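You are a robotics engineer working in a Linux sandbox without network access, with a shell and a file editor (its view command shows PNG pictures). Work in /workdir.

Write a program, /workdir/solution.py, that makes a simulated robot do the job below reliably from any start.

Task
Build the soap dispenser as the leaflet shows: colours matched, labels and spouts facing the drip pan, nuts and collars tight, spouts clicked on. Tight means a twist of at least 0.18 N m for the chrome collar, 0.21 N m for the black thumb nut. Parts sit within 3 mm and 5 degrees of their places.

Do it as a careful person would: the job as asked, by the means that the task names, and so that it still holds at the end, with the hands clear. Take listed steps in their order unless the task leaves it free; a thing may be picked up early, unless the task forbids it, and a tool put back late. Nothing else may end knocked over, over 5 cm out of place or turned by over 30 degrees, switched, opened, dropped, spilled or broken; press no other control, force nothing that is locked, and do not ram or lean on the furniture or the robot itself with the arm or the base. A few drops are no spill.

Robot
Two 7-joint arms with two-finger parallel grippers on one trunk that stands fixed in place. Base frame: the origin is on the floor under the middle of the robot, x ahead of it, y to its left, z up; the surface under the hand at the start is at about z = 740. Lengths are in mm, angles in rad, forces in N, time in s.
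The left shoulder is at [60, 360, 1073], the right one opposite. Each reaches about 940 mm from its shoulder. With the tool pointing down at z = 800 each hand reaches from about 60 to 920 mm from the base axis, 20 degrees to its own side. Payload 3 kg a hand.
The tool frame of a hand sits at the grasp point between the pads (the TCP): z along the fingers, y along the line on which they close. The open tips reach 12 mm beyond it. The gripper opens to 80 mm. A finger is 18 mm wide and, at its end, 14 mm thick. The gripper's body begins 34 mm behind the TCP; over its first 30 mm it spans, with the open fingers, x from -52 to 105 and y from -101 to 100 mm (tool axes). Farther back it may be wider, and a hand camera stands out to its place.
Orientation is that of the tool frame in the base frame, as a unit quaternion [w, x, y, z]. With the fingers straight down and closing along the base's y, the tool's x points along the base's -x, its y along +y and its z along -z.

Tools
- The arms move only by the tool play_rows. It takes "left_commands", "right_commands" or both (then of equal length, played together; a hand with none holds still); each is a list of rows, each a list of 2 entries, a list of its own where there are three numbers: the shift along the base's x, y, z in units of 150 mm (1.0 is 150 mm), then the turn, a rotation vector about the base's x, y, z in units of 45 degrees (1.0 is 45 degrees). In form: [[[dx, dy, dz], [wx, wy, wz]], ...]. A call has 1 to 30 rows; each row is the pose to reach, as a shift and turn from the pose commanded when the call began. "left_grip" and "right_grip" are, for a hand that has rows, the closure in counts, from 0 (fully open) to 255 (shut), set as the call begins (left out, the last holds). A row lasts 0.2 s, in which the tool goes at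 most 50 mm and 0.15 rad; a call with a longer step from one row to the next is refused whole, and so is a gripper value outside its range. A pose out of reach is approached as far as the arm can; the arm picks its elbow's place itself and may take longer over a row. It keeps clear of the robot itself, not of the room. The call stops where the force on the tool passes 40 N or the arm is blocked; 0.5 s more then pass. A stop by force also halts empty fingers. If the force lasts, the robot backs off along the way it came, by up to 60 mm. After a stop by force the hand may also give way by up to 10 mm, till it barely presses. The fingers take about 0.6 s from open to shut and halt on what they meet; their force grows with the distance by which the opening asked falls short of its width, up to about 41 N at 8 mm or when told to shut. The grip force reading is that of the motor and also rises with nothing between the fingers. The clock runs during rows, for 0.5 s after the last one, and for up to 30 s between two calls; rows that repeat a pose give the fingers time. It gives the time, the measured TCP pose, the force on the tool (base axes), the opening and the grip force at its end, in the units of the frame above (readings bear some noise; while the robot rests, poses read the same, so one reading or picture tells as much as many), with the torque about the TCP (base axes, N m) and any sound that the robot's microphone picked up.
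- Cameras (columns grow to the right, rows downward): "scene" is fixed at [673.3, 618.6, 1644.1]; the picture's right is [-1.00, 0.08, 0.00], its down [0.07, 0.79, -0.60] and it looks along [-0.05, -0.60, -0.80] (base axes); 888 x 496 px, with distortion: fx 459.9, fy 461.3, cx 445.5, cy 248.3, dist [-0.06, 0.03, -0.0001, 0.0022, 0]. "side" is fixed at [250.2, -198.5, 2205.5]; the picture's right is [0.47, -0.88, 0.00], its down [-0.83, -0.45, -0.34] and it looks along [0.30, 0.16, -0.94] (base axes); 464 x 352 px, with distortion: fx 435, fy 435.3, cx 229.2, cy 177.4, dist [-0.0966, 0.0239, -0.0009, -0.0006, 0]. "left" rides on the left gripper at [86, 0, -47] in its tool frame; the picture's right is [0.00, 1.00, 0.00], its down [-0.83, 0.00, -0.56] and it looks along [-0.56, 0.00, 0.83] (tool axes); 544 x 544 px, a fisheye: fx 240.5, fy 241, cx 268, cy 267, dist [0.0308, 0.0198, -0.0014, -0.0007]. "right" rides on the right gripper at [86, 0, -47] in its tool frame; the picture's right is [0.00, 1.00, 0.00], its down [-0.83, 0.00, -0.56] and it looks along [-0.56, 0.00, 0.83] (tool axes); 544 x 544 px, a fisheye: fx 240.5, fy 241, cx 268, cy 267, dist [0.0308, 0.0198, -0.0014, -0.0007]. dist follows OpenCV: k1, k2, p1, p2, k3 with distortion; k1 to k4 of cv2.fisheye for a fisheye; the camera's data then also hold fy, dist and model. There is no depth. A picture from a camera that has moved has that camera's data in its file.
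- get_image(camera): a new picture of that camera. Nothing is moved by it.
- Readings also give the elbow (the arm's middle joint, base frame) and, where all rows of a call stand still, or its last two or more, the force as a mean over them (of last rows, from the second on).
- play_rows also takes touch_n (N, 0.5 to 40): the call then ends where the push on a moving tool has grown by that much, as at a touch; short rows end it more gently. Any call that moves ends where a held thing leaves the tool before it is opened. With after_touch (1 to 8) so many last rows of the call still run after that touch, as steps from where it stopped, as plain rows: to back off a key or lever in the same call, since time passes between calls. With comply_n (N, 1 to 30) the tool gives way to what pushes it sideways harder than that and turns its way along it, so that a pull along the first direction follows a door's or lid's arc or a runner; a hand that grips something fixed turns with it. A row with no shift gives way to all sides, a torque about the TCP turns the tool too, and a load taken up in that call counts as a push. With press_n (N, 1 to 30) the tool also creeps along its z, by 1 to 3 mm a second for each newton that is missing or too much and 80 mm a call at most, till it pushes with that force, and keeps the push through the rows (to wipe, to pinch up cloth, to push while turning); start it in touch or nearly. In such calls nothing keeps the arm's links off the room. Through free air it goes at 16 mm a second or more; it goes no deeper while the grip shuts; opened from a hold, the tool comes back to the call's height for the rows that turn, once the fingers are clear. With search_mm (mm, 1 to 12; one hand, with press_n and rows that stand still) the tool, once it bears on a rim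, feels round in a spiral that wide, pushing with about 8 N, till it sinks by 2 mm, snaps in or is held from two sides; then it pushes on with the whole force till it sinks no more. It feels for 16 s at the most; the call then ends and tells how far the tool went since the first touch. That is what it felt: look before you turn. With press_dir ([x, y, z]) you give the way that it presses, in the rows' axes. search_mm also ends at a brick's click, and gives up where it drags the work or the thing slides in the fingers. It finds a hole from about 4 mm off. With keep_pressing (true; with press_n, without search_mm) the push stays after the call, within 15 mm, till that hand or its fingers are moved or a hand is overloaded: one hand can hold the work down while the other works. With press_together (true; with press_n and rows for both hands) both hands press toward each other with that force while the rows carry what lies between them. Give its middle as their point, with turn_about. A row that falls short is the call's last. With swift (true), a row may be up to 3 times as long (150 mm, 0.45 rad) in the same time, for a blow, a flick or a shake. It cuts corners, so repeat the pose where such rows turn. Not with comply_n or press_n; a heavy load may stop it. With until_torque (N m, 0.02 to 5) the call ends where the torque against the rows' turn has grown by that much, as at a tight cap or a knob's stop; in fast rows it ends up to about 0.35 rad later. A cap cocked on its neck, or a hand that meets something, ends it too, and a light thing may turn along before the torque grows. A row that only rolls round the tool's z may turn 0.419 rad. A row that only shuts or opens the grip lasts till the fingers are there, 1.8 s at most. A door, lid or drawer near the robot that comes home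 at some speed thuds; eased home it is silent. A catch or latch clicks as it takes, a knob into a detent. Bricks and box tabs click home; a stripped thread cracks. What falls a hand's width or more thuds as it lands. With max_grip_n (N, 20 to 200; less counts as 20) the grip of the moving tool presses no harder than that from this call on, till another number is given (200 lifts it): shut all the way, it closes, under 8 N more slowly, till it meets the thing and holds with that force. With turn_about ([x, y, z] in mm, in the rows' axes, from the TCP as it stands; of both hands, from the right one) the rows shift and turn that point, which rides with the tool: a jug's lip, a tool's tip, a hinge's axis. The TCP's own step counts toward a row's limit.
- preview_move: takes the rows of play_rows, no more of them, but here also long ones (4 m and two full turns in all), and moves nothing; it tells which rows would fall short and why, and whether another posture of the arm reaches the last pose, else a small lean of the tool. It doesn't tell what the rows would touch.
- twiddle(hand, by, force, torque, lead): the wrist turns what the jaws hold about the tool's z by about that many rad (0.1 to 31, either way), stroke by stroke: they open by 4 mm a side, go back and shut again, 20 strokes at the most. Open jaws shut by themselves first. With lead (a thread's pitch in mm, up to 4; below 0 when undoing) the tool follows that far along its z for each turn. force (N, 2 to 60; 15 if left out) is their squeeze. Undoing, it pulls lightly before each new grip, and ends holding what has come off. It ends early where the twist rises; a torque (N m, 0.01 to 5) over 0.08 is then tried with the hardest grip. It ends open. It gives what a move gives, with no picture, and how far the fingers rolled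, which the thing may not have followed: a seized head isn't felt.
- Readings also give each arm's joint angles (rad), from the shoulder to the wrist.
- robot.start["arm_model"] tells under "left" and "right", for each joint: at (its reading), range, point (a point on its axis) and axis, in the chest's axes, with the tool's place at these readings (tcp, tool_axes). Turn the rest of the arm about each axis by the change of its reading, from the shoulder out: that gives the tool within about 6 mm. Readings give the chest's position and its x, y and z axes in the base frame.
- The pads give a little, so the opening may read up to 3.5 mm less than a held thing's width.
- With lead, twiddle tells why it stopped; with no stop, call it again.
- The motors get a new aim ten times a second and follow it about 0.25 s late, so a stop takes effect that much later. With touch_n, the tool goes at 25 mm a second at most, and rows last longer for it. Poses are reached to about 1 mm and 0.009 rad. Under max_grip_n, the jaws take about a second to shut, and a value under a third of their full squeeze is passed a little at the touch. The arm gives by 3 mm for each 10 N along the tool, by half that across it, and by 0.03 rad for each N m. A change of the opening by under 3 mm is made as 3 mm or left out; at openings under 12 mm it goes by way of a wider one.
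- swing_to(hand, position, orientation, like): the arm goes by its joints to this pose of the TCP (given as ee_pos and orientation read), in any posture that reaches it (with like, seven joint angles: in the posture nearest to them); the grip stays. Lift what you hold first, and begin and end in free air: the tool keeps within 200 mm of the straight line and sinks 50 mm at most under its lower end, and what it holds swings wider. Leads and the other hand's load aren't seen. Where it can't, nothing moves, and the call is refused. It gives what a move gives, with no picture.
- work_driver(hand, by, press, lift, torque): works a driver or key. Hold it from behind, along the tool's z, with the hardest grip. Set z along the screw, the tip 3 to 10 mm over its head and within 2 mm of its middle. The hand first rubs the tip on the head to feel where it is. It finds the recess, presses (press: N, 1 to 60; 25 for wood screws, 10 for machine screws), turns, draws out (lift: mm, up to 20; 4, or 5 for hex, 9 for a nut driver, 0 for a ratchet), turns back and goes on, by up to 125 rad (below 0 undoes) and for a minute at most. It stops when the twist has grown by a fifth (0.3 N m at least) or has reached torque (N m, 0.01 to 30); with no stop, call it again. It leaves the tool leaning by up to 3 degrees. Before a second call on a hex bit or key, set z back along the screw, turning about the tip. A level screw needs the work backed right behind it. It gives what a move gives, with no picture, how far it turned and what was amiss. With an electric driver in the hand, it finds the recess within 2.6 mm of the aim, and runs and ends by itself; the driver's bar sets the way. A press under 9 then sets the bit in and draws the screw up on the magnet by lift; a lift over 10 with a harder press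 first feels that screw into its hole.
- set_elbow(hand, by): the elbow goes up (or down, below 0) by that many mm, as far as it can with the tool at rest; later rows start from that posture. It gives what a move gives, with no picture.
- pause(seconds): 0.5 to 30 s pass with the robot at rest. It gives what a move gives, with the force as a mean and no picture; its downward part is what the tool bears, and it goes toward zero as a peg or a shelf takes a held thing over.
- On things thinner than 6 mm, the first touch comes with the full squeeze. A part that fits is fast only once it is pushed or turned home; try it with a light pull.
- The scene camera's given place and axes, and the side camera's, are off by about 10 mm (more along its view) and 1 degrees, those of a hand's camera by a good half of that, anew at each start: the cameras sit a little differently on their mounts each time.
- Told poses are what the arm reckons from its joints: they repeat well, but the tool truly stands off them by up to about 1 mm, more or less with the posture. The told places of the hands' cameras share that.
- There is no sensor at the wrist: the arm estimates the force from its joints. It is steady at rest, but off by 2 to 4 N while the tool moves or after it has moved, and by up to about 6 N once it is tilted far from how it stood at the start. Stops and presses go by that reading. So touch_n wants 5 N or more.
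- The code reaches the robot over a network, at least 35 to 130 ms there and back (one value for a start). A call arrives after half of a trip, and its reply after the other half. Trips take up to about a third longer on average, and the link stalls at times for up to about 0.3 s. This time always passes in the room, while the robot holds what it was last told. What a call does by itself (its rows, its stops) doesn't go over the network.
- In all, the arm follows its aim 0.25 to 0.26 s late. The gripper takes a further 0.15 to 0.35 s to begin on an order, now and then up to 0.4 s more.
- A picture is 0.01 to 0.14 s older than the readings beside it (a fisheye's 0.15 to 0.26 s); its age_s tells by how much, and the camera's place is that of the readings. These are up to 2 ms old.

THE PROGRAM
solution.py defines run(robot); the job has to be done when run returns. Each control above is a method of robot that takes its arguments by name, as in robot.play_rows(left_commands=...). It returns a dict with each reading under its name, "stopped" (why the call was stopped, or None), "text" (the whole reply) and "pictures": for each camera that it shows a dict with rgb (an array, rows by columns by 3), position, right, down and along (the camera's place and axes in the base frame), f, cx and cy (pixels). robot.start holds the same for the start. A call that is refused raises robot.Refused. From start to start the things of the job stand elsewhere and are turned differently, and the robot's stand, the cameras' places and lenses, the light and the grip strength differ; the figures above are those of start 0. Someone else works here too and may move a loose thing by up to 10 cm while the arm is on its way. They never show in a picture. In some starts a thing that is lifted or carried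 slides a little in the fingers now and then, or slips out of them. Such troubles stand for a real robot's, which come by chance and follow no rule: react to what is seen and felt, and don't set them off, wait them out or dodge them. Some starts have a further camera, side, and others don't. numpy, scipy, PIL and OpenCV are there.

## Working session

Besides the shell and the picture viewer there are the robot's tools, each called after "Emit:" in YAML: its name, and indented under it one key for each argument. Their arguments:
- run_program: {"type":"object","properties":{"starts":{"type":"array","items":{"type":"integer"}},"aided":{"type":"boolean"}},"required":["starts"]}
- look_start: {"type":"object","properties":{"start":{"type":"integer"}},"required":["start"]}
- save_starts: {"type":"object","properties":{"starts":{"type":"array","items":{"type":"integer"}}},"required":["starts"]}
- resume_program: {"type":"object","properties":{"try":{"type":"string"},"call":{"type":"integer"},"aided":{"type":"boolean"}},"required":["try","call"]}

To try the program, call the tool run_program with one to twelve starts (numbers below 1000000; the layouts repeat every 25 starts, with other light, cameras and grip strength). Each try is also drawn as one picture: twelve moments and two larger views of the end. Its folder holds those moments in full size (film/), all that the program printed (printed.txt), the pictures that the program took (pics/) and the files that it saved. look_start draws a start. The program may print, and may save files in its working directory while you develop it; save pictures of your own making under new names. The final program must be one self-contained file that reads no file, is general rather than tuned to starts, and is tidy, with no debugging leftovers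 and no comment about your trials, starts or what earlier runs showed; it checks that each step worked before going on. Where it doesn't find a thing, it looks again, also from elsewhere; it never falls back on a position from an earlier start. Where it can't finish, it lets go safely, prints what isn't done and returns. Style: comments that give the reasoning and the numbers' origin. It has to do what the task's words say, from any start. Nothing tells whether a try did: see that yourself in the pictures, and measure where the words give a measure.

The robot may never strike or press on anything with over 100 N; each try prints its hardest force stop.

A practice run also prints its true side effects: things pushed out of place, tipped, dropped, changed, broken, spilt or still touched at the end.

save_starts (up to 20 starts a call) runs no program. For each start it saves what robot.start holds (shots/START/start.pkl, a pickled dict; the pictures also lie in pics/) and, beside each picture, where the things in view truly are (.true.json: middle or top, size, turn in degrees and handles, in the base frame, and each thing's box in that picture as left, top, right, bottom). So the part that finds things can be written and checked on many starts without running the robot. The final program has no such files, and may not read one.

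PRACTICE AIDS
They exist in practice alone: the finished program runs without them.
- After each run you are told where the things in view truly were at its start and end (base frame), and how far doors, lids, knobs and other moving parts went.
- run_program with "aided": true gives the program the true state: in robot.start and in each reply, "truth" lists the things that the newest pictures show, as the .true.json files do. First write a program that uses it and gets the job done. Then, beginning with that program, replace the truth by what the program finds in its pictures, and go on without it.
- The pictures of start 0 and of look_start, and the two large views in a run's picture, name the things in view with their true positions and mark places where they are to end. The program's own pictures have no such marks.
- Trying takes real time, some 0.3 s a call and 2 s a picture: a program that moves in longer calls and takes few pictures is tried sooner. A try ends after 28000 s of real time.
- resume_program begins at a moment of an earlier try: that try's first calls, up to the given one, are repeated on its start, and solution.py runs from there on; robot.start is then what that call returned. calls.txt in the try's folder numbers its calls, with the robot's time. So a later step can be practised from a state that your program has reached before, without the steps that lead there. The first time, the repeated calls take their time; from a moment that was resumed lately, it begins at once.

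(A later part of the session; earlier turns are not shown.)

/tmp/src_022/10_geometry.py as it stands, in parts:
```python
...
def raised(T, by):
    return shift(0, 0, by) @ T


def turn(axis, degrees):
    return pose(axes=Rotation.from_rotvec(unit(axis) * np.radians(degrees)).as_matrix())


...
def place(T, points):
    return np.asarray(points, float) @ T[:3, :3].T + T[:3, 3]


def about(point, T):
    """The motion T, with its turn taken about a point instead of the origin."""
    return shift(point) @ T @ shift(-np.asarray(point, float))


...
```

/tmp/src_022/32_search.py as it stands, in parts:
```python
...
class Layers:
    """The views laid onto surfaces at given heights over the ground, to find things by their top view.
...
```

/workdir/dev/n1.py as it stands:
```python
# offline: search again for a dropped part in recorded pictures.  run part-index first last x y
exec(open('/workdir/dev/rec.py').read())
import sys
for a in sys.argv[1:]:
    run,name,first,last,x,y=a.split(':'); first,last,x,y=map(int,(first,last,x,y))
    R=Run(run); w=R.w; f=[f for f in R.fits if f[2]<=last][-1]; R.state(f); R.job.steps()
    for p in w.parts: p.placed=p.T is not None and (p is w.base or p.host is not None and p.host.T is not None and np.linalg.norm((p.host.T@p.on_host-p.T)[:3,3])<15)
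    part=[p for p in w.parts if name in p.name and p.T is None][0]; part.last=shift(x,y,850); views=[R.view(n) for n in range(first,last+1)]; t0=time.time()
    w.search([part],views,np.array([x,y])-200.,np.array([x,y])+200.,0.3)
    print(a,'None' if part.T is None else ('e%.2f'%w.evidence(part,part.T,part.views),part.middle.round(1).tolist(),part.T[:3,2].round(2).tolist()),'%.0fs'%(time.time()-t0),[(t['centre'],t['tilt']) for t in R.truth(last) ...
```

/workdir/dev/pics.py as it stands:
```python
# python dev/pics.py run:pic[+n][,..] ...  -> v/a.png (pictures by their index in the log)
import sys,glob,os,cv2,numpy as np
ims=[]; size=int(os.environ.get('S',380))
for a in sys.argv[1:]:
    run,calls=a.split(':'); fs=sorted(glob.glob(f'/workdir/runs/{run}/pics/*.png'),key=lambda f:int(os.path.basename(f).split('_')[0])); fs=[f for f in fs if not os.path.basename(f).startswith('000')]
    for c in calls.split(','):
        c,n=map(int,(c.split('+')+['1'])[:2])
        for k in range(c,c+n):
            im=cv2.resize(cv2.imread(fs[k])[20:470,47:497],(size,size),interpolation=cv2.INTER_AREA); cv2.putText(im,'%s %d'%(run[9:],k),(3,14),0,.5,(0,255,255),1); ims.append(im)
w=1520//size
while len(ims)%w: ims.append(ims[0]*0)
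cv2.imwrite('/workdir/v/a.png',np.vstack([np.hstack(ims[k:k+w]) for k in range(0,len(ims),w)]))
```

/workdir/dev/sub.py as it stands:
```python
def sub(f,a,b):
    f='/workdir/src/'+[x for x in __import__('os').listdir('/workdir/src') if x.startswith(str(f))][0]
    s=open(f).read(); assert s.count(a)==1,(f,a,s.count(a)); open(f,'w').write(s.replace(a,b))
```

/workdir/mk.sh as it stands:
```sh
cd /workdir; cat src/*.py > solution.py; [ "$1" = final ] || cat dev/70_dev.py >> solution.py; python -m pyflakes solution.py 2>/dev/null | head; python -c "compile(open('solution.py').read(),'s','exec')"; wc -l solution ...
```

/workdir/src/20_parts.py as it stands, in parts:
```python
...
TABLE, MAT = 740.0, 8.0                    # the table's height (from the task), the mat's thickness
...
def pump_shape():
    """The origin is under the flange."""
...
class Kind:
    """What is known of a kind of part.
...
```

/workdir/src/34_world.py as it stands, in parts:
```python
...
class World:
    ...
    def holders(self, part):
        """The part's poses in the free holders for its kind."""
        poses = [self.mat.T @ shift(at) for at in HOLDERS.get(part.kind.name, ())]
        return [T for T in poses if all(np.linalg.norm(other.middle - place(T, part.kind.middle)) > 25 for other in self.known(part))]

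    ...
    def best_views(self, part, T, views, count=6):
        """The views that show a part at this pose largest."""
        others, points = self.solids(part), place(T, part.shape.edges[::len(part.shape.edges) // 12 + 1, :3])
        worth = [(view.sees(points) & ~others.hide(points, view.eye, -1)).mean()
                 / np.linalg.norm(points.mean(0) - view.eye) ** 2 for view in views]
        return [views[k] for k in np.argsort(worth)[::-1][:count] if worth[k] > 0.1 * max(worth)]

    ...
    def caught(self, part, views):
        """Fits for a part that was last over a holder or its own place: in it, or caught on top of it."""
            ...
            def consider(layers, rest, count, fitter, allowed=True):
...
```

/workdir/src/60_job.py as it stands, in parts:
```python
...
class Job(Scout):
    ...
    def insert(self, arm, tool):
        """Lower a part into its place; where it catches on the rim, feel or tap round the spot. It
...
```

```bash
cd /workdir && grep 'EXP DROP' runs/025_start{131,135,139}/log.txt | cut -c1-150; S=380 python dev/pics.py 025_start131:100,102 025_start135:55,57,58 025_start139:128,130,131
```

```text
runs/025_start131/log.txt:81|181 EXP DROP gflask from 658.6,356.1,740.0 at 679.5,102.3,834.8 row 10 of 16
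runs/025_start131/log.txt:152|339 EXP DROP oflask from 891.8,297.4,748.3 at 671.9,250.9,847.3 row 7 of 24
runs/025_start131/log.txt:274|609 EXP DROP pflask from 627.9,81.6,747.9 at 640.5,-53.3,835.5 row 5 of 11
runs/025_start131/log.txt:350|775 EXP DROP pump from 858.6,-289.8,842.1 at 640.5,-123.6,838.5 row 10 of 18
runs/025_start135/log.txt:53|109 EXP DROP otile from 627.8,195.1,748.1 at 646.1,61.1,794.5 row 5 of 12
runs/025_start135/log.txt:91|174 EXP DROP gflask from 689.8,231.5,748.7 at 784.6,61.9,854.5 row 5 of 7
runs/025_start135/log.txt:139|272 EXP DROP oflask from 884.0,340.1,748.4 at 793.4,328.6,818.8 row 2 of 21
runs/025_start135/log.txt:195|379 EXP DROP pump from 858.6,-239.5,842.1 at 641.0,-78.5,838.4 row 10 of 18
runs/025_start139/log.txt:113|236 EXP DROP pflask from 864.8,133.1,748.3 at 864.8,132.6,831.2 row 2 of 23
runs/025_start139/log.txt:152|320 EXP DROP pump from 858.1,-289.8,842.1 at 647.7,-211.4,832.1 row 8 of 18
runs/025_start139/log.txt:293|643 EXP DROP pump from 858.1,-344.8,842.1 at 640.6,-231.9,834.9 row 9 of 18
```

View /workdir/v/a.png

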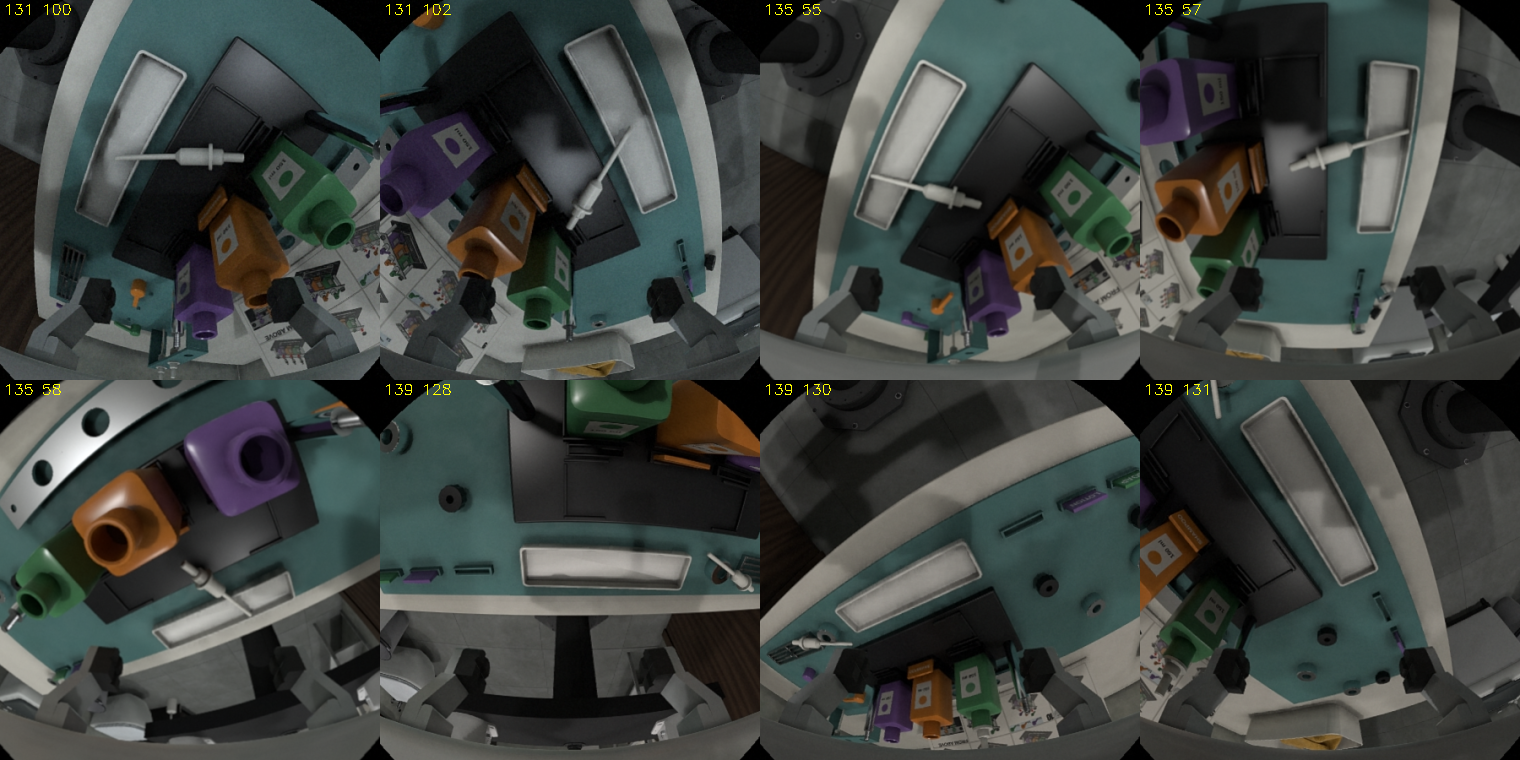

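```bash
cd /workdir && python dev/n1.py 025_start131:pump:100:104:640:-100 025_start135:pump:55:59:641:-78 025_start139:pump:128:132:640:-200 2>&1 | tail -5
cat > /tmp/e.py <<'E'
import sys; sys.path.insert(0,'dev')
from sub import sub
sub(34, """                else:                      # a long part may bridge two things as high as the base
                    consider(flat, raised(kind.unheld[0], 12), 2, self.examine)
""", """                else:                      # a long part may bridge two things as high as the base, or lean on one
                    rest = kind.unheld[-1]
                    for degrees in (0, -12, 12):
                        consider(aloft, about(place(rest, kind.middle), turn(X, degrees)) @ rest, 2, self.refine_resting)
                    consider(aloft, rest, 2, self.examine)
""")
sub(34, """        by_a_step = np.ptp(""", """        aloft = Layers(views, low, high, lambda cells: TABLE + MAT + 12)
        by_a_step = np.ptp(""")
E
python /tmp/e.py; bash mk.sh; python dev/n1.py 025_start131:pump:100:104:640:-100 025_start135:pump:55:59:641:-78 025_start139:pump:128:132:640:-200 2>&1 | tail -5
```

```text
025_start131:pump:100:104:640:-100 ('e0.62', [694.5, -32.1, 768.5], [0.84, 0.53, 0.11]) 8s [([693.0, -33.0, 768.0], 84), ([858.0, -345.0, 812.0], 0), ([858.0, -400.0, 812.0], 0)]
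025_start135:pump:55:59:641:-78 ('e0.27', [609.9, -12.6, 762.4], [0.21, -0.98, 0.04]) 10s [([660.0, -25.0, 767.0], 82), ([858.0, -295.0, 812.0], 0), ([858.0, -350.0, 812.0], 0)]
025_start139:pump:128:132:640:-200 ('e0.28', [616.6, -70.4, 760.8], [0.02, -0.99, 0.1]) 5s [([783.0, 13.0, 841.0], 0), ([636.0, -175.0, 768.0], 91), ([858.0, -400.0, 812.0], 0)]
2593 solution.py
025_start131:pump:100:104:640:-100 ('e0.62', [694.5, -32.1, 768.5], [0.84, 0.53, 0.11]) 8s [([693.0, -33.0, 768.0], 84), ([858.0, -345.0, 812.0], 0), ([858.0, -400.0, 812.0], 0)]
025_start135:pump:55:59:641:-78 ('e0.61', [661.3, -24.0, 767.6], [0.95, 0.28, 0.14]) 7s [([660.0, -25.0, 767.0], 82), ([858.0, -295.0, 812.0], 0), ([858.0, -350.0, 812.0], 0)]
025_start139:pump:128:132:640:-200 ('e0.68', [636.1, -175.5, 769.2], [-0.41, -0.91, -0.03]) 6s [([783.0, 13.0, 841.0], 0), ([636.0, -175.0, 768.0], 91), ([858.0, -400.0, 812.0], 0)]
```

```bash
cd /workdir && for c in begin approach verify confirm; do echo -n "$c: "; grep -h "fit $c pump" runs/02[012]_*/log.txt | awk '{print substr($5,2)}' | sort -n | awk '{a[NR]=$1} END{print NR, a[1],a[2],a[3],a[4],a[int(NR*.1)+1],a[int(NR/2)+1],a[NR]}'; done; grep -h 'SEARCH \(inspect\|review\|search_table\)' runs/02[012345]_*/log.txt | sed 's/^[0-9|]* SEARCH [a-z_]* [0-9]*s //' | tr ';' '\n' | grep ' tru ' | awk '{split($6,a,","); d=sqrt(a[1]^2+a[2]^2+a[3]^2); k=$1; sub(/^[gop]flask/,"flask",k); sub(/^[gop]tile/,"tile",k); sub(/^[gop]spout/,"spout",k); print k,(d<6?"ok":"BAD"),substr($4,2)}' | sort -k1,2 -k3n | awk '{key=$1" "$2; if(key!=p){printf "\n%s: ",key; n=0}; p=key; n++; if($2=="BAD"||n<14) printf "%s ",$3}'
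```

```text
begin: 108 0.51 0.51 0.54 0.56 0.58 0.63 0.71
approach: 58 0.30 0.31 0.35 0.35 0.53 0.61 0.71
verify: 31 0.40 0.45 0.46 0.47 0.47 0.54 0.63
confirm: 29 0.39 0.44 0.46 0.50 0.46 0.60 0.81

bar BAD: 0.54 0.56 0.56 0.57 
bar ok: 0.68 0.71 0.73 0.74 0.78 0.78 0.79 0.80 0.83 0.85 0.85 0.86 0.86 
collar BAD: 0.45 0.45 0.47 0.47 0.47 0.52 0.53 0.54 0.54 0.54 0.55 0.56 0.56 0.57 0.57 0.58 0.58 0.62 0.63 0.65 0.66 0.66 0.67 0.68 0.68 0.68 0.69 0.70 0.70 0.73 0.73 0.75 0.76 0.76 0.77 0.80 0.80 
collar ok: 0.54 0.57 0.58 0.63 0.67 0.69 0.70 0.71 0.71 0.71 0.72 0.78 
flask BAD: 0.30 0.38 0.38 0.38 0.39 0.42 0.42 0.54 
flask ok: 0.32 0.32 0.36 0.36 0.37 0.42 0.42 0.43 0.43 0.44 0.44 0.45 0.46 
grid BAD: 0.47 0.47 
grid ok: 0.37 0.39 0.43 0.45 0.46 0.47 0.53 0.53 0.53 0.53 0.54 0.54 0.55 
pan ok: 0.73 0.76 0.76 0.81 0.84 0.85 0.85 0.85 0.85 0.86 0.86 0.87 0.87 
pump BAD: 0.22 0.23 0.24 0.25 0.25 0.26 0.26 0.26 0.26 0.26 0.26 0.27 0.27 0.27 0.27 0.28 0.28 0.29 0.29 0.29 0.30 0.30 0.30 0.31 0.31 0.33 0.34 0.34 0.34 0.35 0.35 0.36 0.36 0.37 0.38 0.39 0.40 0.40 0.41 0.46 
pump ok: 0.43 0.44 0.51 0.56 0.57 0.57 0.57 0.57 0.58 0.58 0.59 0.59 0.59 
spout BAD: 0.52 0.53 0.55 0.60 
spout ok: 0.36 0.41 0.45 0.45 0.46 0.47 0.48 0.49 0.49 0.49 0.50 0.50 0.51 
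tile BAD: 0.17 0.25 0.26 0.26 0.27 0.36 0.36 0.47 0.47 0.53 0.57 0.74 
tile ok: 0.49 0.55 0.55 0.58 0.58 0.61 0.64 0.68 0.69 0.72 0.72 0.74 0.76 
```

```bash
cd /workdir && cat > /tmp/e.py <<'E'
import sys; sys.path.insert(0,'dev')
from sub import sub
sub(20, """Kind("pump", pump_shape(), 26, 0, lying=[turn(X, 84)]),""", """Kind("pump", pump_shape(), 26, 0, lying=[turn(X, 84)], seen=0.42),""")
sub(34, '''        """Fits for a part that was last over a holder or its own place: in it, or caught on top of it."""
        entry = part.kind.entry
        for T in self.holders(part) + ([part.seat] if part.host and part.host.placed else []):
            if np.linalg.norm((T - part.last)[:2, 3]) < 100 and (near := self.best_views(part, T, views)):
''', '''        """Fits for a part in a holder or, if it was last near there, in its own place; or caught on top of these."""
        entry, dropped = part.kind.entry, part.last is not None
        for T in self.holders(part) + ([part.seat] if dropped and part.host and part.host.placed else []):
            if (not dropped or np.linalg.norm((T - part.last)[:2, 3]) < 100) and (near := self.best_views(part, T, views)):
''')
sub(34, """            if part.last is not None:
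                results += self.caught(part, views)
""", """            results += self.caught(part, views)
""")
sub(60, """{"pan": 1.5, "grid": 3}.get(kind.name, min(kind.entry / 2, 5))""", """{"pan": 1.5, "grid": 3, "bar": 5}.get(kind.name, min(kind.entry / 2, 10))""")
E
python /tmp/e.py; bash mk.sh; timeout 400 python dev/fake.py 3 2>&1 | tail -5
```

```text
2592 solution.py
3 t 1061 calls 519 cpu 63 (5.8, 474, ['approach', 'advance']) spoR* barR* flaL* nutL*
```

Emit:
run_program:
  starts: [200,201,202,203,204,205,206,207,208]

```text
start 200: the program ran to its end; ended at 1876 s after 949 calls; force stops 0; side effects: none; picture: runs/026_start200/film.png
truly, at the start (base frame, mm): white drip pan middle [623.0, -60.0, 755.0], turned -90.0 degrees; steel grid middle [674.0, -449.0, 758.0], turned -89.0 degrees; green flask middle [791.0, 227.0, 803.0], turned -113.0 degrees; green name tile middle [628.0, 285.0, 762.0], turned -90.0 degrees; white pump middle [858.0, -290.0, 812.0], turned -90.0 degrees; orange flask middle [853.0, 295.0, 803.0], turned -90.0 degrees; orange name tile middle [628.0, 145.0, 762.0], turned -90.0 degrees; white pump middle [858.0, -345.0, 812.0], turned -90.0 degrees; purple flask middle [785.0, 141.0, 803.0], turned 82.0 degrees; purple name tile middle [628.0, 215.0, 762.0], turned -90.0 degrees; white pump middle [858.0, -400.0, 812.0], turned -90.0 degrees; steel locking bar middle [871.0, -60.0, 762.0], turned -90.0 degrees; chrome collar middle [602.0, 357.0, 749.0], turned 118.0 degrees; green spout middle [576.0, -377.0, 749.0], turned -104.0 degrees; chrome collar middle [771.0, 309.0, 757.0], turned 61.0 degrees; orange spout middle [717.0, -270.0, 759.0], turned -57.0 degrees
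truly, at the end (base frame, mm): white drip pan middle [714.0, -61.0, 767.0], turned -90.0 degrees; steel grid middle [715.0, -60.0, 774.0], turned 89.0 degrees; green flask middle [783.0, 11.0, 815.0], turned -91.0 degrees; green name tile middle [749.0, 11.0, 774.0], turned -90.0 degrees; white pump middle [784.0, 11.0, 841.0], turned -55.0 degrees; orange flask middle [783.0, -60.0, 815.0], turned -91.0 degrees; orange name tile middle [748.0, -61.0, 774.0], turned -90.0 degrees; white pump middle [783.0, -61.0, 841.0], turned -54.0 degrees; purple flask middle [783.0, -133.0, 815.0], turned -91.0 degrees; purple name tile middle [748.0, -132.0, 774.0], turned -91.0 degrees; white pump middle [782.0, -133.0, 841.0], turned -66.0 degrees; steel locking bar middle [784.0, -60.0, 853.0], turned 90.0 degrees; chrome collar middle [783.0, 11.0, 868.0], turned 133.0 degrees; green spout middle [760.0, 11.0, 903.0], turned -90.0 degrees; chrome collar middle [783.0, -133.0, 868.0], turned 1.0 degrees; orange spout middle [760.0, -61.0, 903.0], turned -89.0 degrees
109|191 pan: it does not go in
178|308 pan: it does not go in
949|1876 The dispenser is built.
t 1876 calls 949 pics 156 wall 3471 cpu 175 MB 389

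start 201: the program ran to its end; ended at 2276 s after 1235 calls; force stops 0; side effects: none; picture: runs/026_start201/film.png
truly, at the start (base frame, mm): white drip pan middle [623.0, -60.0, 755.0], turned -90.0 degrees; steel grid middle [611.0, -406.0, 758.0], turned 62.0 degrees; green flask middle [853.0, 220.0, 803.0], turned -90.0 degrees; green name tile middle [628.0, 285.0, 762.0], turned -90.0 degrees; white pump middle [858.0, -290.0, 812.0], turned -90.0 degrees; orange flask middle [718.0, 363.0, 795.0], turned -176.0 degrees; orange name tile middle [628.0, 145.0, 762.0], turned -90.0 degrees; white pump middle [858.0, -345.0, 812.0], turned -90.0 degrees; purple flask middle [794.0, 146.0, 803.0], turned -68.0 degrees; purple name tile middle [628.0, 215.0, 762.0], turned -90.0 degrees; white pump middle [858.0, -400.0, 812.0], turned -90.0 degrees; steel locking bar middle [871.0, -60.0, 762.0], turned -90.0 degrees; chrome collar middle [780.0, 347.0, 749.0], turned -42.0 degrees; green spout middle [755.0, -390.0, 759.0], turned -7.0 degrees; chrome collar middle [849.0, 309.0, 757.0], turned -115.0 degrees; orange spout middle [723.0, -260.0, 759.0], turned -87.0 degrees
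truly, at the end (base frame, mm): white drip pan middle [714.0, -61.0, 767.0], turned -90.0 degrees; steel grid middle [713.0, -62.0, 774.0], turned 90.0 degrees; green flask middle [784.0, 11.0, 815.0], turned -92.0 degrees; green name tile middle [749.0, 11.0, 774.0], turned -90.0 degrees; white pump middle [783.0, 11.0, 841.0], turned -68.0 degrees; orange flask middle [783.0, -61.0, 815.0], turned -91.0 degrees; orange name tile middle [749.0, -61.0, 774.0], turned -91.0 degrees; white pump middle [783.0, -62.0, 841.0], turned -56.0 degrees; purple flask middle [783.0, -133.0, 815.0], turned -91.0 degrees; purple name tile middle [749.0, -133.0, 774.0], turned -90.0 degrees; white pump middle [782.0, -133.0, 841.0], turned 154.0 degrees; steel locking bar middle [784.0, -62.0, 853.0], turned 90.0 degrees; chrome collar middle [784.0, 11.0, 868.0], turned -172.0 degrees; green spout middle [761.0, 11.0, 903.0], turned -89.0 degrees; chrome collar middle [783.0, -61.0, 868.0], turned 141.0 degrees; orange spout middle [760.0, -62.0, 903.0], turned -89.0 degrees
133|238 grid: it does not go in
205|350 grid: it does not go in
267|455 grid: it is caught on the rim
509|867 purple flask: it does not go in
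587|997 purple flask: it does not go in
635|1088 bar: the hand met something on its way down
883|1568 pump: it slipped out of the fingers
1235|2276 The dispenser is built.
t 2276 calls 1235 pics 197 wall 4567 cpu 207 MB 389

start 202: the program ran to its end; ended at 1857 s after 937 calls; force stops 1, the hardest at 40 N; side effects: none; picture: runs/026_start202/film.png
truly, at the start (base frame, mm): white drip pan middle [600.0, -23.0, 755.0], turned -101.0 degrees; steel grid middle [665.0, -323.0, 758.0], turned 82.0 degrees; green flask middle [855.0, 186.0, 803.0], turned 128.0 degrees; green name tile middle [628.0, 285.0, 762.0], turned -90.0 degrees; white pump middle [858.0, -290.0, 812.0], turned -90.0 degrees; orange flask middle [800.0, 312.0, 803.0], turned 163.0 degrees; orange name tile middle [628.0, 145.0, 762.0], turned -90.0 degrees; white pump middle [858.0, -345.0, 812.0], turned -90.0 degrees; purple flask middle [958.0, 297.0, 795.0], turned -84.0 degrees; purple name tile middle [628.0, 215.0, 762.0], turned -90.0 degrees; white pump middle [858.0, -400.0, 812.0], turned -90.0 degrees; steel locking bar middle [871.0, -60.0, 762.0], turned -90.0 degrees; chrome collar middle [773.0, 150.0, 757.0], turned -90.0 degrees; green spout middle [771.0, -359.0, 759.0], turned 38.0 degrees; chrome collar middle [692.0, 169.0, 757.0], turned -31.0 degrees; orange spout middle [750.0, -275.0, 759.0], turned -90.0 degrees
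truly, at the end (base frame, mm): white drip pan middle [712.0, -61.0, 767.0], turned -91.0 degrees; steel grid middle [712.0, -61.0, 774.0], turned 89.0 degrees; green flask middle [784.0, 10.0, 815.0], turned -91.0 degrees; green name tile middle [749.0, 10.0, 774.0], turned -91.0 degrees; white pump middle [784.0, 10.0, 841.0], turned -58.0 degrees; orange flask middle [782.0, -62.0, 815.0], turned -91.0 degrees; orange name tile middle [743.0, -54.0, 774.0], turned -91.0 degrees; white pump middle [782.0, -62.0, 841.0], turned -58.0 degrees; purple flask middle [781.0, -134.0, 815.0], turned -92.0 degrees; purple name tile middle [747.0, -133.0, 774.0], turned -90.0 degrees; white pump middle [781.0, -133.0, 841.0], turned -71.0 degrees; steel locking bar middle [782.0, -63.0, 853.0], turned 89.0 degrees; chrome collar middle [781.0, -134.0, 868.0], turned -107.0 degrees; green spout middle [761.0, 11.0, 903.0], turned -92.0 degrees; chrome collar middle [782.0, -62.0, 868.0], turned -59.0 degrees; orange spout middle [759.0, -62.0, 903.0], turned -90.0 degrees
136|247 grid: it does not go in
152|287 grid: it slipped out of the fingers
284|600 purple tile: it does not sit in its place
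937|1857 The dispenser is built.
t 1857 calls 937 pics 166 wall 3581 cpu 177 MB 389

start 203: the program ran to its end; ended at 1405 s after 707 calls; force stops 0; side effects: none; picture: runs/026_start203/film.png
truly, at the start (base frame, mm): white drip pan middle [617.0, 7.0, 755.0], turned -109.0 degrees; steel grid middle [671.0, -326.0, 758.0], turned 93.0 degrees; green flask middle [877.0, 272.0, 803.0], turned 53.0 degrees; green name tile middle [628.0, 285.0, 762.0], turned -90.0 degrees; white pump middle [858.0, -290.0, 812.0], turned -90.0 degrees; orange flask middle [760.0, 365.0, 795.0], turned 147.0 degrees; orange name tile middle [628.0, 145.0, 762.0], turned -90.0 degrees; white pump middle [858.0, -345.0, 812.0], turned -90.0 degrees; purple flask middle [951.0, 222.0, 795.0], turned -92.0 degrees; purple name tile middle [628.0, 215.0, 762.0], turned -90.0 degrees; white pump middle [858.0, -400.0, 812.0], turned -90.0 degrees; steel locking bar middle [871.0, -60.0, 762.0], turned -90.0 degrees; chrome collar middle [773.0, 150.0, 757.0], turned -90.0 degrees; green spout middle [788.0, -441.0, 759.0], turned -58.0 degrees; chrome collar middle [824.0, 168.0, 757.0], turned -177.0 degrees; orange spout middle [623.0, -155.0, 759.0], turned 13.0 degrees
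truly, at the end (base frame, mm): white drip pan middle [715.0, -60.0, 767.0], turned -90.0 degrees; steel grid middle [714.0, -60.0, 774.0], turned 90.0 degrees; green flask middle [784.0, 11.0, 815.0], turned -92.0 degrees; green name tile middle [750.0, 11.0, 774.0], turned -90.0 degrees; white pump middle [784.0, 11.0, 841.0], turned -64.0 degrees; orange flask middle [783.0, -61.0, 815.0], turned -92.0 degrees; orange name tile middle [749.0, -60.0, 774.0], turned -91.0 degrees; white pump middle [783.0, -61.0, 841.0], turned -71.0 degrees; purple flask middle [783.0, -133.0, 815.0], turned -92.0 degrees; purple name tile middle [748.0, -133.0, 774.0], turned -90.0 degrees; white pump middle [782.0, -134.0, 841.0], turned -70.0 degrees; steel locking bar middle [784.0, -61.0, 853.0], turned 89.0 degrees; chrome collar middle [783.0, -133.0, 868.0], turned -111.0 degrees; green spout middle [761.0, 11.0, 903.0], turned -89.0 degrees; chrome collar middle [783.0, -61.0, 868.0], turned 106.0 degrees; orange spout middle [760.0, -61.0, 903.0], turned -90.0 degrees
177|384 orange spout: the jaws shut to 0.0 mm, not 23.5
707|1405 The dispenser is built.
t 1405 calls 707 pics 126 wall 2656 cpu 151 MB 389

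start 204: the program ran to its end; ended at 2019 s after 1013 calls; force stops 0; side effects: none; picture: runs/026_start204/film.png
truly, at the start (base frame, mm): white drip pan middle [623.0, -60.0, 755.0], turned -90.0 degrees; steel grid middle [628.0, -320.0, 758.0], turned -90.0 degrees; green flask middle [861.0, 160.0, 803.0], turned -92.0 degrees; green name tile middle [628.0, 285.0, 762.0], turned -90.0 degrees; white pump middle [858.0, -290.0, 812.0], turned -90.0 degrees; orange flask middle [807.0, 287.0, 803.0], turned -98.0 degrees; orange name tile middle [628.0, 145.0, 762.0], turned -90.0 degrees; white pump middle [858.0, -345.0, 812.0], turned -90.0 degrees; purple flask middle [932.0, 233.0, 800.0], turned -134.0 degrees; purple name tile middle [628.0, 215.0, 762.0], turned -90.0 degrees; white pump middle [858.0, -400.0, 812.0], turned -90.0 degrees; steel locking bar middle [871.0, -60.0, 762.0], turned -90.0 degrees; chrome collar middle [724.0, 179.0, 757.0], turned 170.0 degrees; green spout middle [844.0, -545.0, 751.0], turned 66.0 degrees; chrome collar middle [798.0, 156.0, 757.0], turned 50.0 degrees; orange spout middle [787.0, -271.0, 759.0], turned -49.0 degrees
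truly, at the end (base frame, mm): white drip pan middle [714.0, -60.0, 767.0], turned -90.0 degrees; steel grid middle [714.0, -61.0, 774.0], turned -90.0 degrees; green flask middle [783.0, 11.0, 815.0], turned -91.0 degrees; green name tile middle [749.0, 11.0, 774.0], turned -91.0 degrees; white pump middle [783.0, 11.0, 841.0], turned -67.0 degrees; orange flask middle [783.0, -61.0, 815.0], turned -92.0 degrees; orange name tile middle [748.0, -60.0, 774.0], turned -90.0 degrees; white pump middle [783.0, -61.0, 841.0], turned -64.0 degrees; purple flask middle [783.0, -133.0, 815.0], turned -91.0 degrees; purple name tile middle [748.0, -133.0, 774.0], turned -90.0 degrees; white pump middle [783.0, -134.0, 841.0], turned -66.0 degrees; steel locking bar middle [783.0, -60.0, 853.0], turned 89.0 degrees; chrome collar middle [783.0, -61.0, 868.0], turned 145.0 degrees; green spout middle [760.0, 11.0, 903.0], turned -90.0 degrees; chrome collar middle [783.0, -133.0, 868.0], turned 46.0 degrees; orange spout middle [760.0, -60.0, 903.0], turned -91.0 degrees
68|140 pan: it is caught on the rim
144|301 green tile: it does not sit in its place
165|349 green tile: it is not where it was
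230|502 green tile: no hand can get at it
409|862 green flask: it does not go in
1013|2019 The dispenser is built.
t 2019 calls 1013 pics 200 wall 3661 cpu 216 MB 386

start 205: the program ran to its end; ended at 1391 s after 696 calls; force stops 0; side effects: none; picture: runs/026_start205/film.png
truly, at the start (base frame, mm): white drip pan middle [610.0, -79.0, 755.0], turned 105.0 degrees; steel grid middle [628.0, -320.0, 758.0], turned -90.0 degrees; green flask middle [894.0, 246.0, 803.0], turned -135.0 degrees; green name tile middle [628.0, 285.0, 762.0], turned -90.0 degrees; white pump middle [858.0, -290.0, 812.0], turned -90.0 degrees; orange flask middle [684.0, 167.0, 803.0], turned -48.0 degrees; orange name tile middle [628.0, 145.0, 762.0], turned -90.0 degrees; white pump middle [858.0, -345.0, 812.0], turned -90.0 degrees; purple flask middle [853.0, 145.0, 803.0], turned -90.0 degrees; purple name tile middle [628.0, 215.0, 762.0], turned -90.0 degrees; white pump middle [858.0, -400.0, 812.0], turned -90.0 degrees; steel locking bar middle [871.0, -60.0, 762.0], turned -90.0 degrees; chrome collar middle [773.0, 150.0, 757.0], turned -90.0 degrees; green spout middle [756.0, -493.0, 751.0], turned -123.0 degrees; chrome collar middle [589.0, 208.0, 757.0], turned 172.0 degrees; orange spout middle [702.0, -278.0, 759.0], turned -88.0 degrees
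truly, at the end (base frame, mm): white drip pan middle [715.0, -59.0, 767.0], turned 90.0 degrees; steel grid middle [716.0, -59.0, 774.0], turned -90.0 degrees; green flask middle [784.0, 12.0, 815.0], turned -91.0 degrees; green name tile middle [750.0, 12.0, 774.0], turned -90.0 degrees; white pump middle [785.0, 12.0, 841.0], turned -66.0 degrees; orange flask middle [784.0, -60.0, 815.0], turned -91.0 degrees; orange name tile middle [749.0, -60.0, 774.0], turned -90.0 degrees; white pump middle [785.0, -60.0, 841.0], turned -67.0 degrees; purple flask middle [784.0, -132.0, 815.0], turned -91.0 degrees; purple name tile middle [749.0, -132.0, 774.0], turned -90.0 degrees; white pump middle [783.0, -131.0, 841.0], turned -69.0 degrees; steel locking bar middle [784.0, -59.0, 853.0], turned 90.0 degrees; chrome collar middle [784.0, -132.0, 868.0], turned -102.0 degrees; green spout middle [761.0, 12.0, 903.0], turned -89.0 degrees; chrome collar middle [784.0, -60.0, 868.0], turned 145.0 degrees; orange spout middle [761.0, -60.0, 903.0], turned -90.0 degrees
441|895 collar: it is not where it was
696|1391 The dispenser is built.
t 1391 calls 696 pics 124 wall 2607 cpu 129 MB 389

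start 206: the program ran to its end; ended at 1371 s after 720 calls; force stops 0; side effects: none; picture: runs/026_start206/film.png
truly, at the start (base frame, mm): white drip pan middle [642.0, -59.0, 755.0], turned -91.0 degrees; steel grid middle [628.0, -320.0, 758.0], turned -90.0 degrees; green flask middle [659.0, 356.0, 795.0], turned -177.0 degrees; green name tile middle [628.0, 285.0, 762.0], turned -90.0 degrees; white pump middle [858.0, -290.0, 812.0], turned -90.0 degrees; orange flask middle [892.0, 297.0, 803.0], turned -176.0 degrees; orange name tile middle [628.0, 145.0, 762.0], turned -90.0 degrees; white pump middle [858.0, -345.0, 812.0], turned -90.0 degrees; purple flask middle [818.0, 144.0, 803.0], turned 140.0 degrees; purple name tile middle [628.0, 215.0, 762.0], turned -90.0 degrees; white pump middle [858.0, -400.0, 812.0], turned -90.0 degrees; steel locking bar middle [871.0, -60.0, 762.0], turned -90.0 degrees; chrome collar middle [822.0, 265.0, 757.0], turned 12.0 degrees; green spout middle [779.0, -429.0, 759.0], turned -106.0 degrees; chrome collar middle [705.0, 297.0, 757.0], turned 176.0 degrees; orange spout middle [749.0, -278.0, 759.0], turned 13.0 degrees
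truly, at the end (base frame, mm): white drip pan middle [716.0, -60.0, 767.0], turned -91.0 degrees; steel grid middle [715.0, -59.0, 774.0], turned -91.0 degrees; green flask middle [786.0, 10.0, 815.0], turned -91.0 degrees; green name tile middle [751.0, 12.0, 774.0], turned -91.0 degrees; white pump middle [787.0, 10.0, 841.0], turned -61.0 degrees; orange flask middle [785.0, -61.0, 815.0], turned -92.0 degrees; orange name tile middle [750.0, -60.0, 774.0], turned -91.0 degrees; white pump middle [785.0, -62.0, 841.0], turned -65.0 degrees; purple flask middle [784.0, -133.0, 815.0], turned -92.0 degrees; purple name tile middle [750.0, -132.0, 774.0], turned -91.0 degrees; white pump middle [784.0, -133.0, 841.0], turned -70.0 degrees; steel locking bar middle [786.0, -61.0, 853.0], turned 89.0 degrees; chrome collar middle [785.0, -61.0, 868.0], turned -63.0 degrees; green spout middle [763.0, 11.0, 903.0], turned -91.0 degrees; chrome collar middle [786.0, 10.0, 868.0], turned 131.0 degrees; orange spout middle [762.0, -61.0, 903.0], turned -91.0 degrees
75|154 grid: the jaws shut to 0.0 mm, not 4
720|1371 The dispenser is built.
t 1371 calls 720 pics 127 wall 2728 cpu 146 MB 389

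start 207: the program ran to its end; ended at 1485 s after 755 calls; force stops 0; side effects: none; picture: runs/026_start207/film.png
truly, at the start (base frame, mm): white drip pan middle [623.0, -10.0, 755.0], turned -90.0 degrees; steel grid middle [594.0, -354.0, 758.0], turned 86.0 degrees; green flask middle [768.0, 214.0, 803.0], turned 51.0 degrees; green name tile middle [628.0, 335.0, 762.0], turned -90.0 degrees; white pump middle [858.0, -240.0, 812.0], turned -90.0 degrees; orange flask middle [732.0, 440.0, 764.0], turned 36.0 degrees; orange name tile middle [628.0, 195.0, 762.0], turned -90.0 degrees; white pump middle [858.0, -295.0, 812.0], turned -90.0 degrees; purple flask middle [889.0, 188.0, 803.0], turned -163.0 degrees; purple name tile middle [628.0, 265.0, 762.0], turned -90.0 degrees; white pump middle [858.0, -350.0, 812.0], turned -90.0 degrees; steel locking bar middle [871.0, -10.0, 762.0], turned -90.0 degrees; chrome collar middle [779.0, 344.0, 757.0], turned -95.0 degrees; green spout middle [606.0, -221.0, 759.0], turned 75.0 degrees; chrome collar middle [774.0, 414.0, 749.0], turned -98.0 degrees; orange spout middle [776.0, -218.0, 759.0], turned -92.0 degrees
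truly, at the end (base frame, mm): white drip pan middle [715.0, -10.0, 767.0], turned -90.0 degrees; steel grid middle [716.0, -10.0, 774.0], turned 90.0 degrees; green flask middle [784.0, 61.0, 815.0], turned -91.0 degrees; green name tile middle [750.0, 61.0, 774.0], turned -90.0 degrees; white pump middle [784.0, 61.0, 841.0], turned -76.0 degrees; orange flask middle [784.0, -11.0, 815.0], turned -91.0 degrees; orange name tile middle [749.0, -10.0, 774.0], turned -90.0 degrees; white pump middle [784.0, -12.0, 841.0], turned -69.0 degrees; purple flask middle [784.0, -83.0, 815.0], turned -91.0 degrees; purple name tile middle [749.0, -82.0, 774.0], turned -90.0 degrees; white pump middle [784.0, -83.0, 841.0], turned -69.0 degrees; steel locking bar middle [785.0, -11.0, 853.0], turned -90.0 degrees; chrome collar middle [784.0, -83.0, 868.0], turned -147.0 degrees; green spout middle [761.0, 61.0, 903.0], turned -90.0 degrees; chrome collar middle [784.0, 61.0, 868.0], turned -179.0 degrees; orange spout middle [761.0, -12.0, 903.0], turned -89.0 degrees
755|1485 The dispenser is built.
t 1485 calls 755 pics 122 wall 2787 cpu 158 MB 378

start 208: the program ran to its end; ended at 1527 s after 771 calls; force stops 0; side effects: none; picture: runs/026_start208/film.png
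truly, at the start (base frame, mm): white drip pan middle [610.0, -3.0, 755.0], turned 99.0 degrees; steel grid middle [640.0, -410.0, 758.0], turned -66.0 degrees; green flask middle [853.0, 220.0, 803.0], turned -90.0 degrees; green name tile middle [628.0, 285.0, 762.0], turned -90.0 degrees; white pump middle [858.0, -290.0, 812.0], turned -90.0 degrees; orange flask middle [853.0, 295.0, 803.0], turned -90.0 degrees; orange name tile middle [628.0, 145.0, 762.0], turned -90.0 degrees; white pump middle [858.0, -345.0, 812.0], turned -90.0 degrees; purple flask middle [853.0, 145.0, 803.0], turned -90.0 degrees; purple name tile middle [628.0, 215.0, 762.0], turned -90.0 degrees; white pump middle [858.0, -400.0, 812.0], turned -90.0 degrees; steel locking bar middle [871.0, -60.0, 762.0], turned -90.0 degrees; chrome collar middle [710.0, 288.0, 757.0], turned -147.0 degrees; green spout middle [882.0, -523.0, 751.0], turned 8.0 degrees; chrome collar middle [591.0, 155.0, 757.0], turned -22.0 degrees; orange spout middle [822.0, -271.0, 759.0], turned -180.0 degrees
truly, at the end (base frame, mm): white drip pan middle [714.0, -59.0, 767.0], turned 90.0 degrees; steel grid middle [714.0, -60.0, 774.0], turned 90.0 degrees; green flask middle [783.0, 12.0, 815.0], turned -90.0 degrees; green name tile middle [748.0, 12.0, 774.0], turned -90.0 degrees; white pump middle [782.0, 12.0, 841.0], turned -67.0 degrees; orange flask middle [783.0, -60.0, 815.0], turned -91.0 degrees; orange name tile middle [748.0, -60.0, 774.0], turned -90.0 degrees; white pump middle [782.0, -60.0, 841.0], turned -60.0 degrees; purple flask middle [783.0, -132.0, 815.0], turned -90.0 degrees; purple name tile middle [748.0, -131.0, 774.0], turned -90.0 degrees; white pump middle [784.0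, -133.0, 841.0], turned -69.0 degrees; steel locking bar middle [783.0, -59.0, 853.0], turned 90.0 degrees; chrome collar middle [783.0, -60.0, 868.0], turned 173.0 degrees; green spout middle [760.0, 12.0, 903.0], turned -90.0 degrees; chrome collar middle [783.0, -132.0, 868.0], turned -11.0 degrees; orange spout middle [760.0, -60.0, 903.0], turned -89.0 degrees
590|1171 collar: it is not where it was
771|1527 The dispenser is built.
t 1527 calls 771 pics 135 wall 3039 cpu 146 MB 384
```

```bash
cd /workdir; grep -n 'PLAN\|PRINT\|verify\|PERCHED\|MEASURE\|base ' runs/026_start202/log.txt | sed -n '1,60p' | cut -c1-150
```

```text
27:42|58   fit begin base e0.60 d -0.0,-0.0,-0.1 r -0.0,0.0,-0.0  pic 17
44:42|58 PLAN pan 600.2,-21.9,755.0 t0  right lean 0>0 w2/16 final cost 0.4
58:51|103   base check_host e0.64 d -0.3,-3.8 r0.91 783.3,-62.5 pic 19
64:57|110   fit verify pan e0.88 d 0.4,-0.4,0.1 r -0.1,-0.0,-0.0  pic 20
69:64|131   base confirm e0.84 d -0.5,0.1 r0.04 783.2,-58.6 pic 23
70:64|131   fit verify pan e0.86 d 0.3,0.0,-0.2 r -0.1,0.1,-0.1  pic 23
86:64|131 PERCHED pan False
87:64|131 PLAN grid 666.2,-322.2,758.0 t0  right lean 0>0 w4/16 final cost 0.5
99:73|158 PLAN grid 666.1,-317.9,758.1 t0  right lean 0>0 w4/16 final cost 0.5
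112:81|175   base check_host e0.68 d -0.1,0.1 r0.22 783.6,-58.6 pic 29
166:128|231 MEASURE_HOSTS grid
171:136|247   base measure_hosts e0.72 d -0.8,-0.2 r0.05 782.8,-58.9 pic 34
187:136|247 PERCHED pan False
189:136|247 PRINT grid: it does not go in
202:145|272 PLAN grid 666.3,-317.1,758.1 t0  right lean 0>0 w4/16 final cost 4.5
210:152|287 PRINT grid: it slipped out of the fingers
220:163|306   base confirm e0.77 d 0.3,0.1 r-0.10 783.2,-58.7 pic 42
238:171|335 PLAN grid 643.3,-132.4,758.2 t0  left lean 0>0 w4/16 final cost 0.4
252:180|359   base check_host e0.87 d 0.8,0.2 r-0.19 783.6,-58.7 pic 47
262:189|370   fit verify grid e0.69 d -1.4,-0.7,0.2 r -0.1,0.0,-0.2  pic 48
268:197|393   base confirm e0.86 d -0.6,-1.0 r-0.33 782.3,-59.9 pic 51
269:197|393   fit verify grid e0.68 d -0.9,-0.1,0.6 r -0.1,0.1,0.2  pic 51
285:197|393 PERCHED grid False
301:197|393 PERCHED pan False
309:201|408 PLAN gtile 627.5,285.5,762.0 t0  left lean 21>21 w44/56 final cost 6.0
324:211|430   base check_host e0.72 d 0.6,0.0 r-0.11 782.9,-59.8 pic 54
333:220|444   fit verify gtile e0.59 d -1.9,0.7,-0.1 r 0.0,-0.0,-0.4  pic 55
340:229|464   base confirm e0.70 d -0.1,-0.1 r0.00 782.1,-60.0 pic 58
341:229|464   fit verify gtile e0.72 d 1.1,1.0,0.6 r -0.0,0.1,-0.2  pic 58
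349:232|471 PLAN otile 628.0,146.2,762.0 t0  left lean 21>21 w44/56 final cost 5.9
363:241|491   base check_host e0.64 d 0.5,0.9 r-0.33 782.8,-59.0 pic 61
372:250|509   fit verify otile e0.30 d 0.6,-0.2,0.0 r -0.0,0.0,0.2  pic 62
377:257|528   base confirm e0.70 d -0.1,0.1 r-0.02 782.2,-59.8 pic 65
378:257|528   fit verify otile e0.35 d 1.0,-0.4,-0.2 r -0.0,-0.0,-0.5  pic 65
381:257|528 PLAN ptile 627.6,215.7,762.1 t0  right lean 21>21 w44/56 final cost 4.4
394:265|544   base check_host e0.60 d 0.1,0.3 r0.04 782.4,-59.6 pic 67
403:274|570   fit verify ptile e0.08 d -1.0,0.2,-0.1 r -0.0,-0.0,0.0  pic 68
410:284|600   base confirm e0.57 d -0.2,-0.4 r-0.11 782.0,-60.3 pic 71
411:284|600   fit verify ptile e0.05 d 0.3,0.8,-0.1 r 0.0,0.0,-0.2  pic 71
412:284|600 PRINT purple tile: it does not sit in its place
420:293|618   base confirm e0.67 d -0.1,0.0 r0.07 782.2,-59.9 pic 75
439:303|656 PLAN ptile 748.9,-136.7,776.6 t47  right lean 8>55 w44/56 to 627.8,216.2 cost 20.6
467:328|712 PLAN ptile 628.5,215.7,762.2 t0  right lean 21>21 w44/56 final cost 5.2
481:337|731   base check_host e0.58 d -0.4,0.7 r0.05 781.9,-59.2 pic 85
490:346|743   fit verify ptile e0.74 d 1.4,0.6,-0.0 r 0.0,0.0,0.8  pic 86
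496:355|774   base confirm e0.54 d 0.0,-0.3 r-0.16 782.3,-60.2 pic 89
497:355|774   fit verify ptile e0.76 d 1.8,-0.3,-0.2 r -0.0,0.0,0.4  pic 89
501:355|774 PLAN bar 871.7,-58.7,762.5 t0 aside right lean 21>21 w46/58 to 635.4,-252.8 cost 17.7
518:368|803 PLAN gflask 855.4,186.7,803.5 t0  left lean 14>14 w24/44 final cost 5.3
532:377|826   base check_host e0.79 d 0.0,-1.2 r-0.12 782.3,-61.1 pic 93
538:383|835   fit verify gflask e0.65 d 0.6,-0.0,-0.0 r -0.0,-0.1,-0.3  pic 94
549:390|858 PLAN oflask 799.8,312.8,803.7 t0  left lean 14>14 w24/44 final cost 4.3
563:399|876   base check_host e0.72 d -0.2,0.4 r-0.04 782.0,-59.5 pic 98
569:405|885   fit verify oflask e0.49 d 0.5,0.6,-0.0 r -0.1,0.0,-0.7  pic 99
573:405|885 PLAN pflask 959.0,297.8,795.6 t0  left lean 35>35 w24/44 final cost 8.9
586:413|904   base check_host e0.60 d -0.1,0.3 r0.50 782.1,-59.5 pic 101
599:426|921   fit verify pflask e0.70 d 1.3,0.7,0.3 r 0.3,0.1,1.5  pic 102
602:426|921 PLAN bar 636.9,-252.9,750.5 t0  right lean 0>0 w42/56 final cost 0.5
618:437|942   base check_host e0.45 d -0.3,-0.2 r-0.16 781.9,-60.1 pic 104
624:443|950   fit verify bar e0.68 d 0.5,0.1,0.1 r 0.2,-0.0,0.6  pic 105
```

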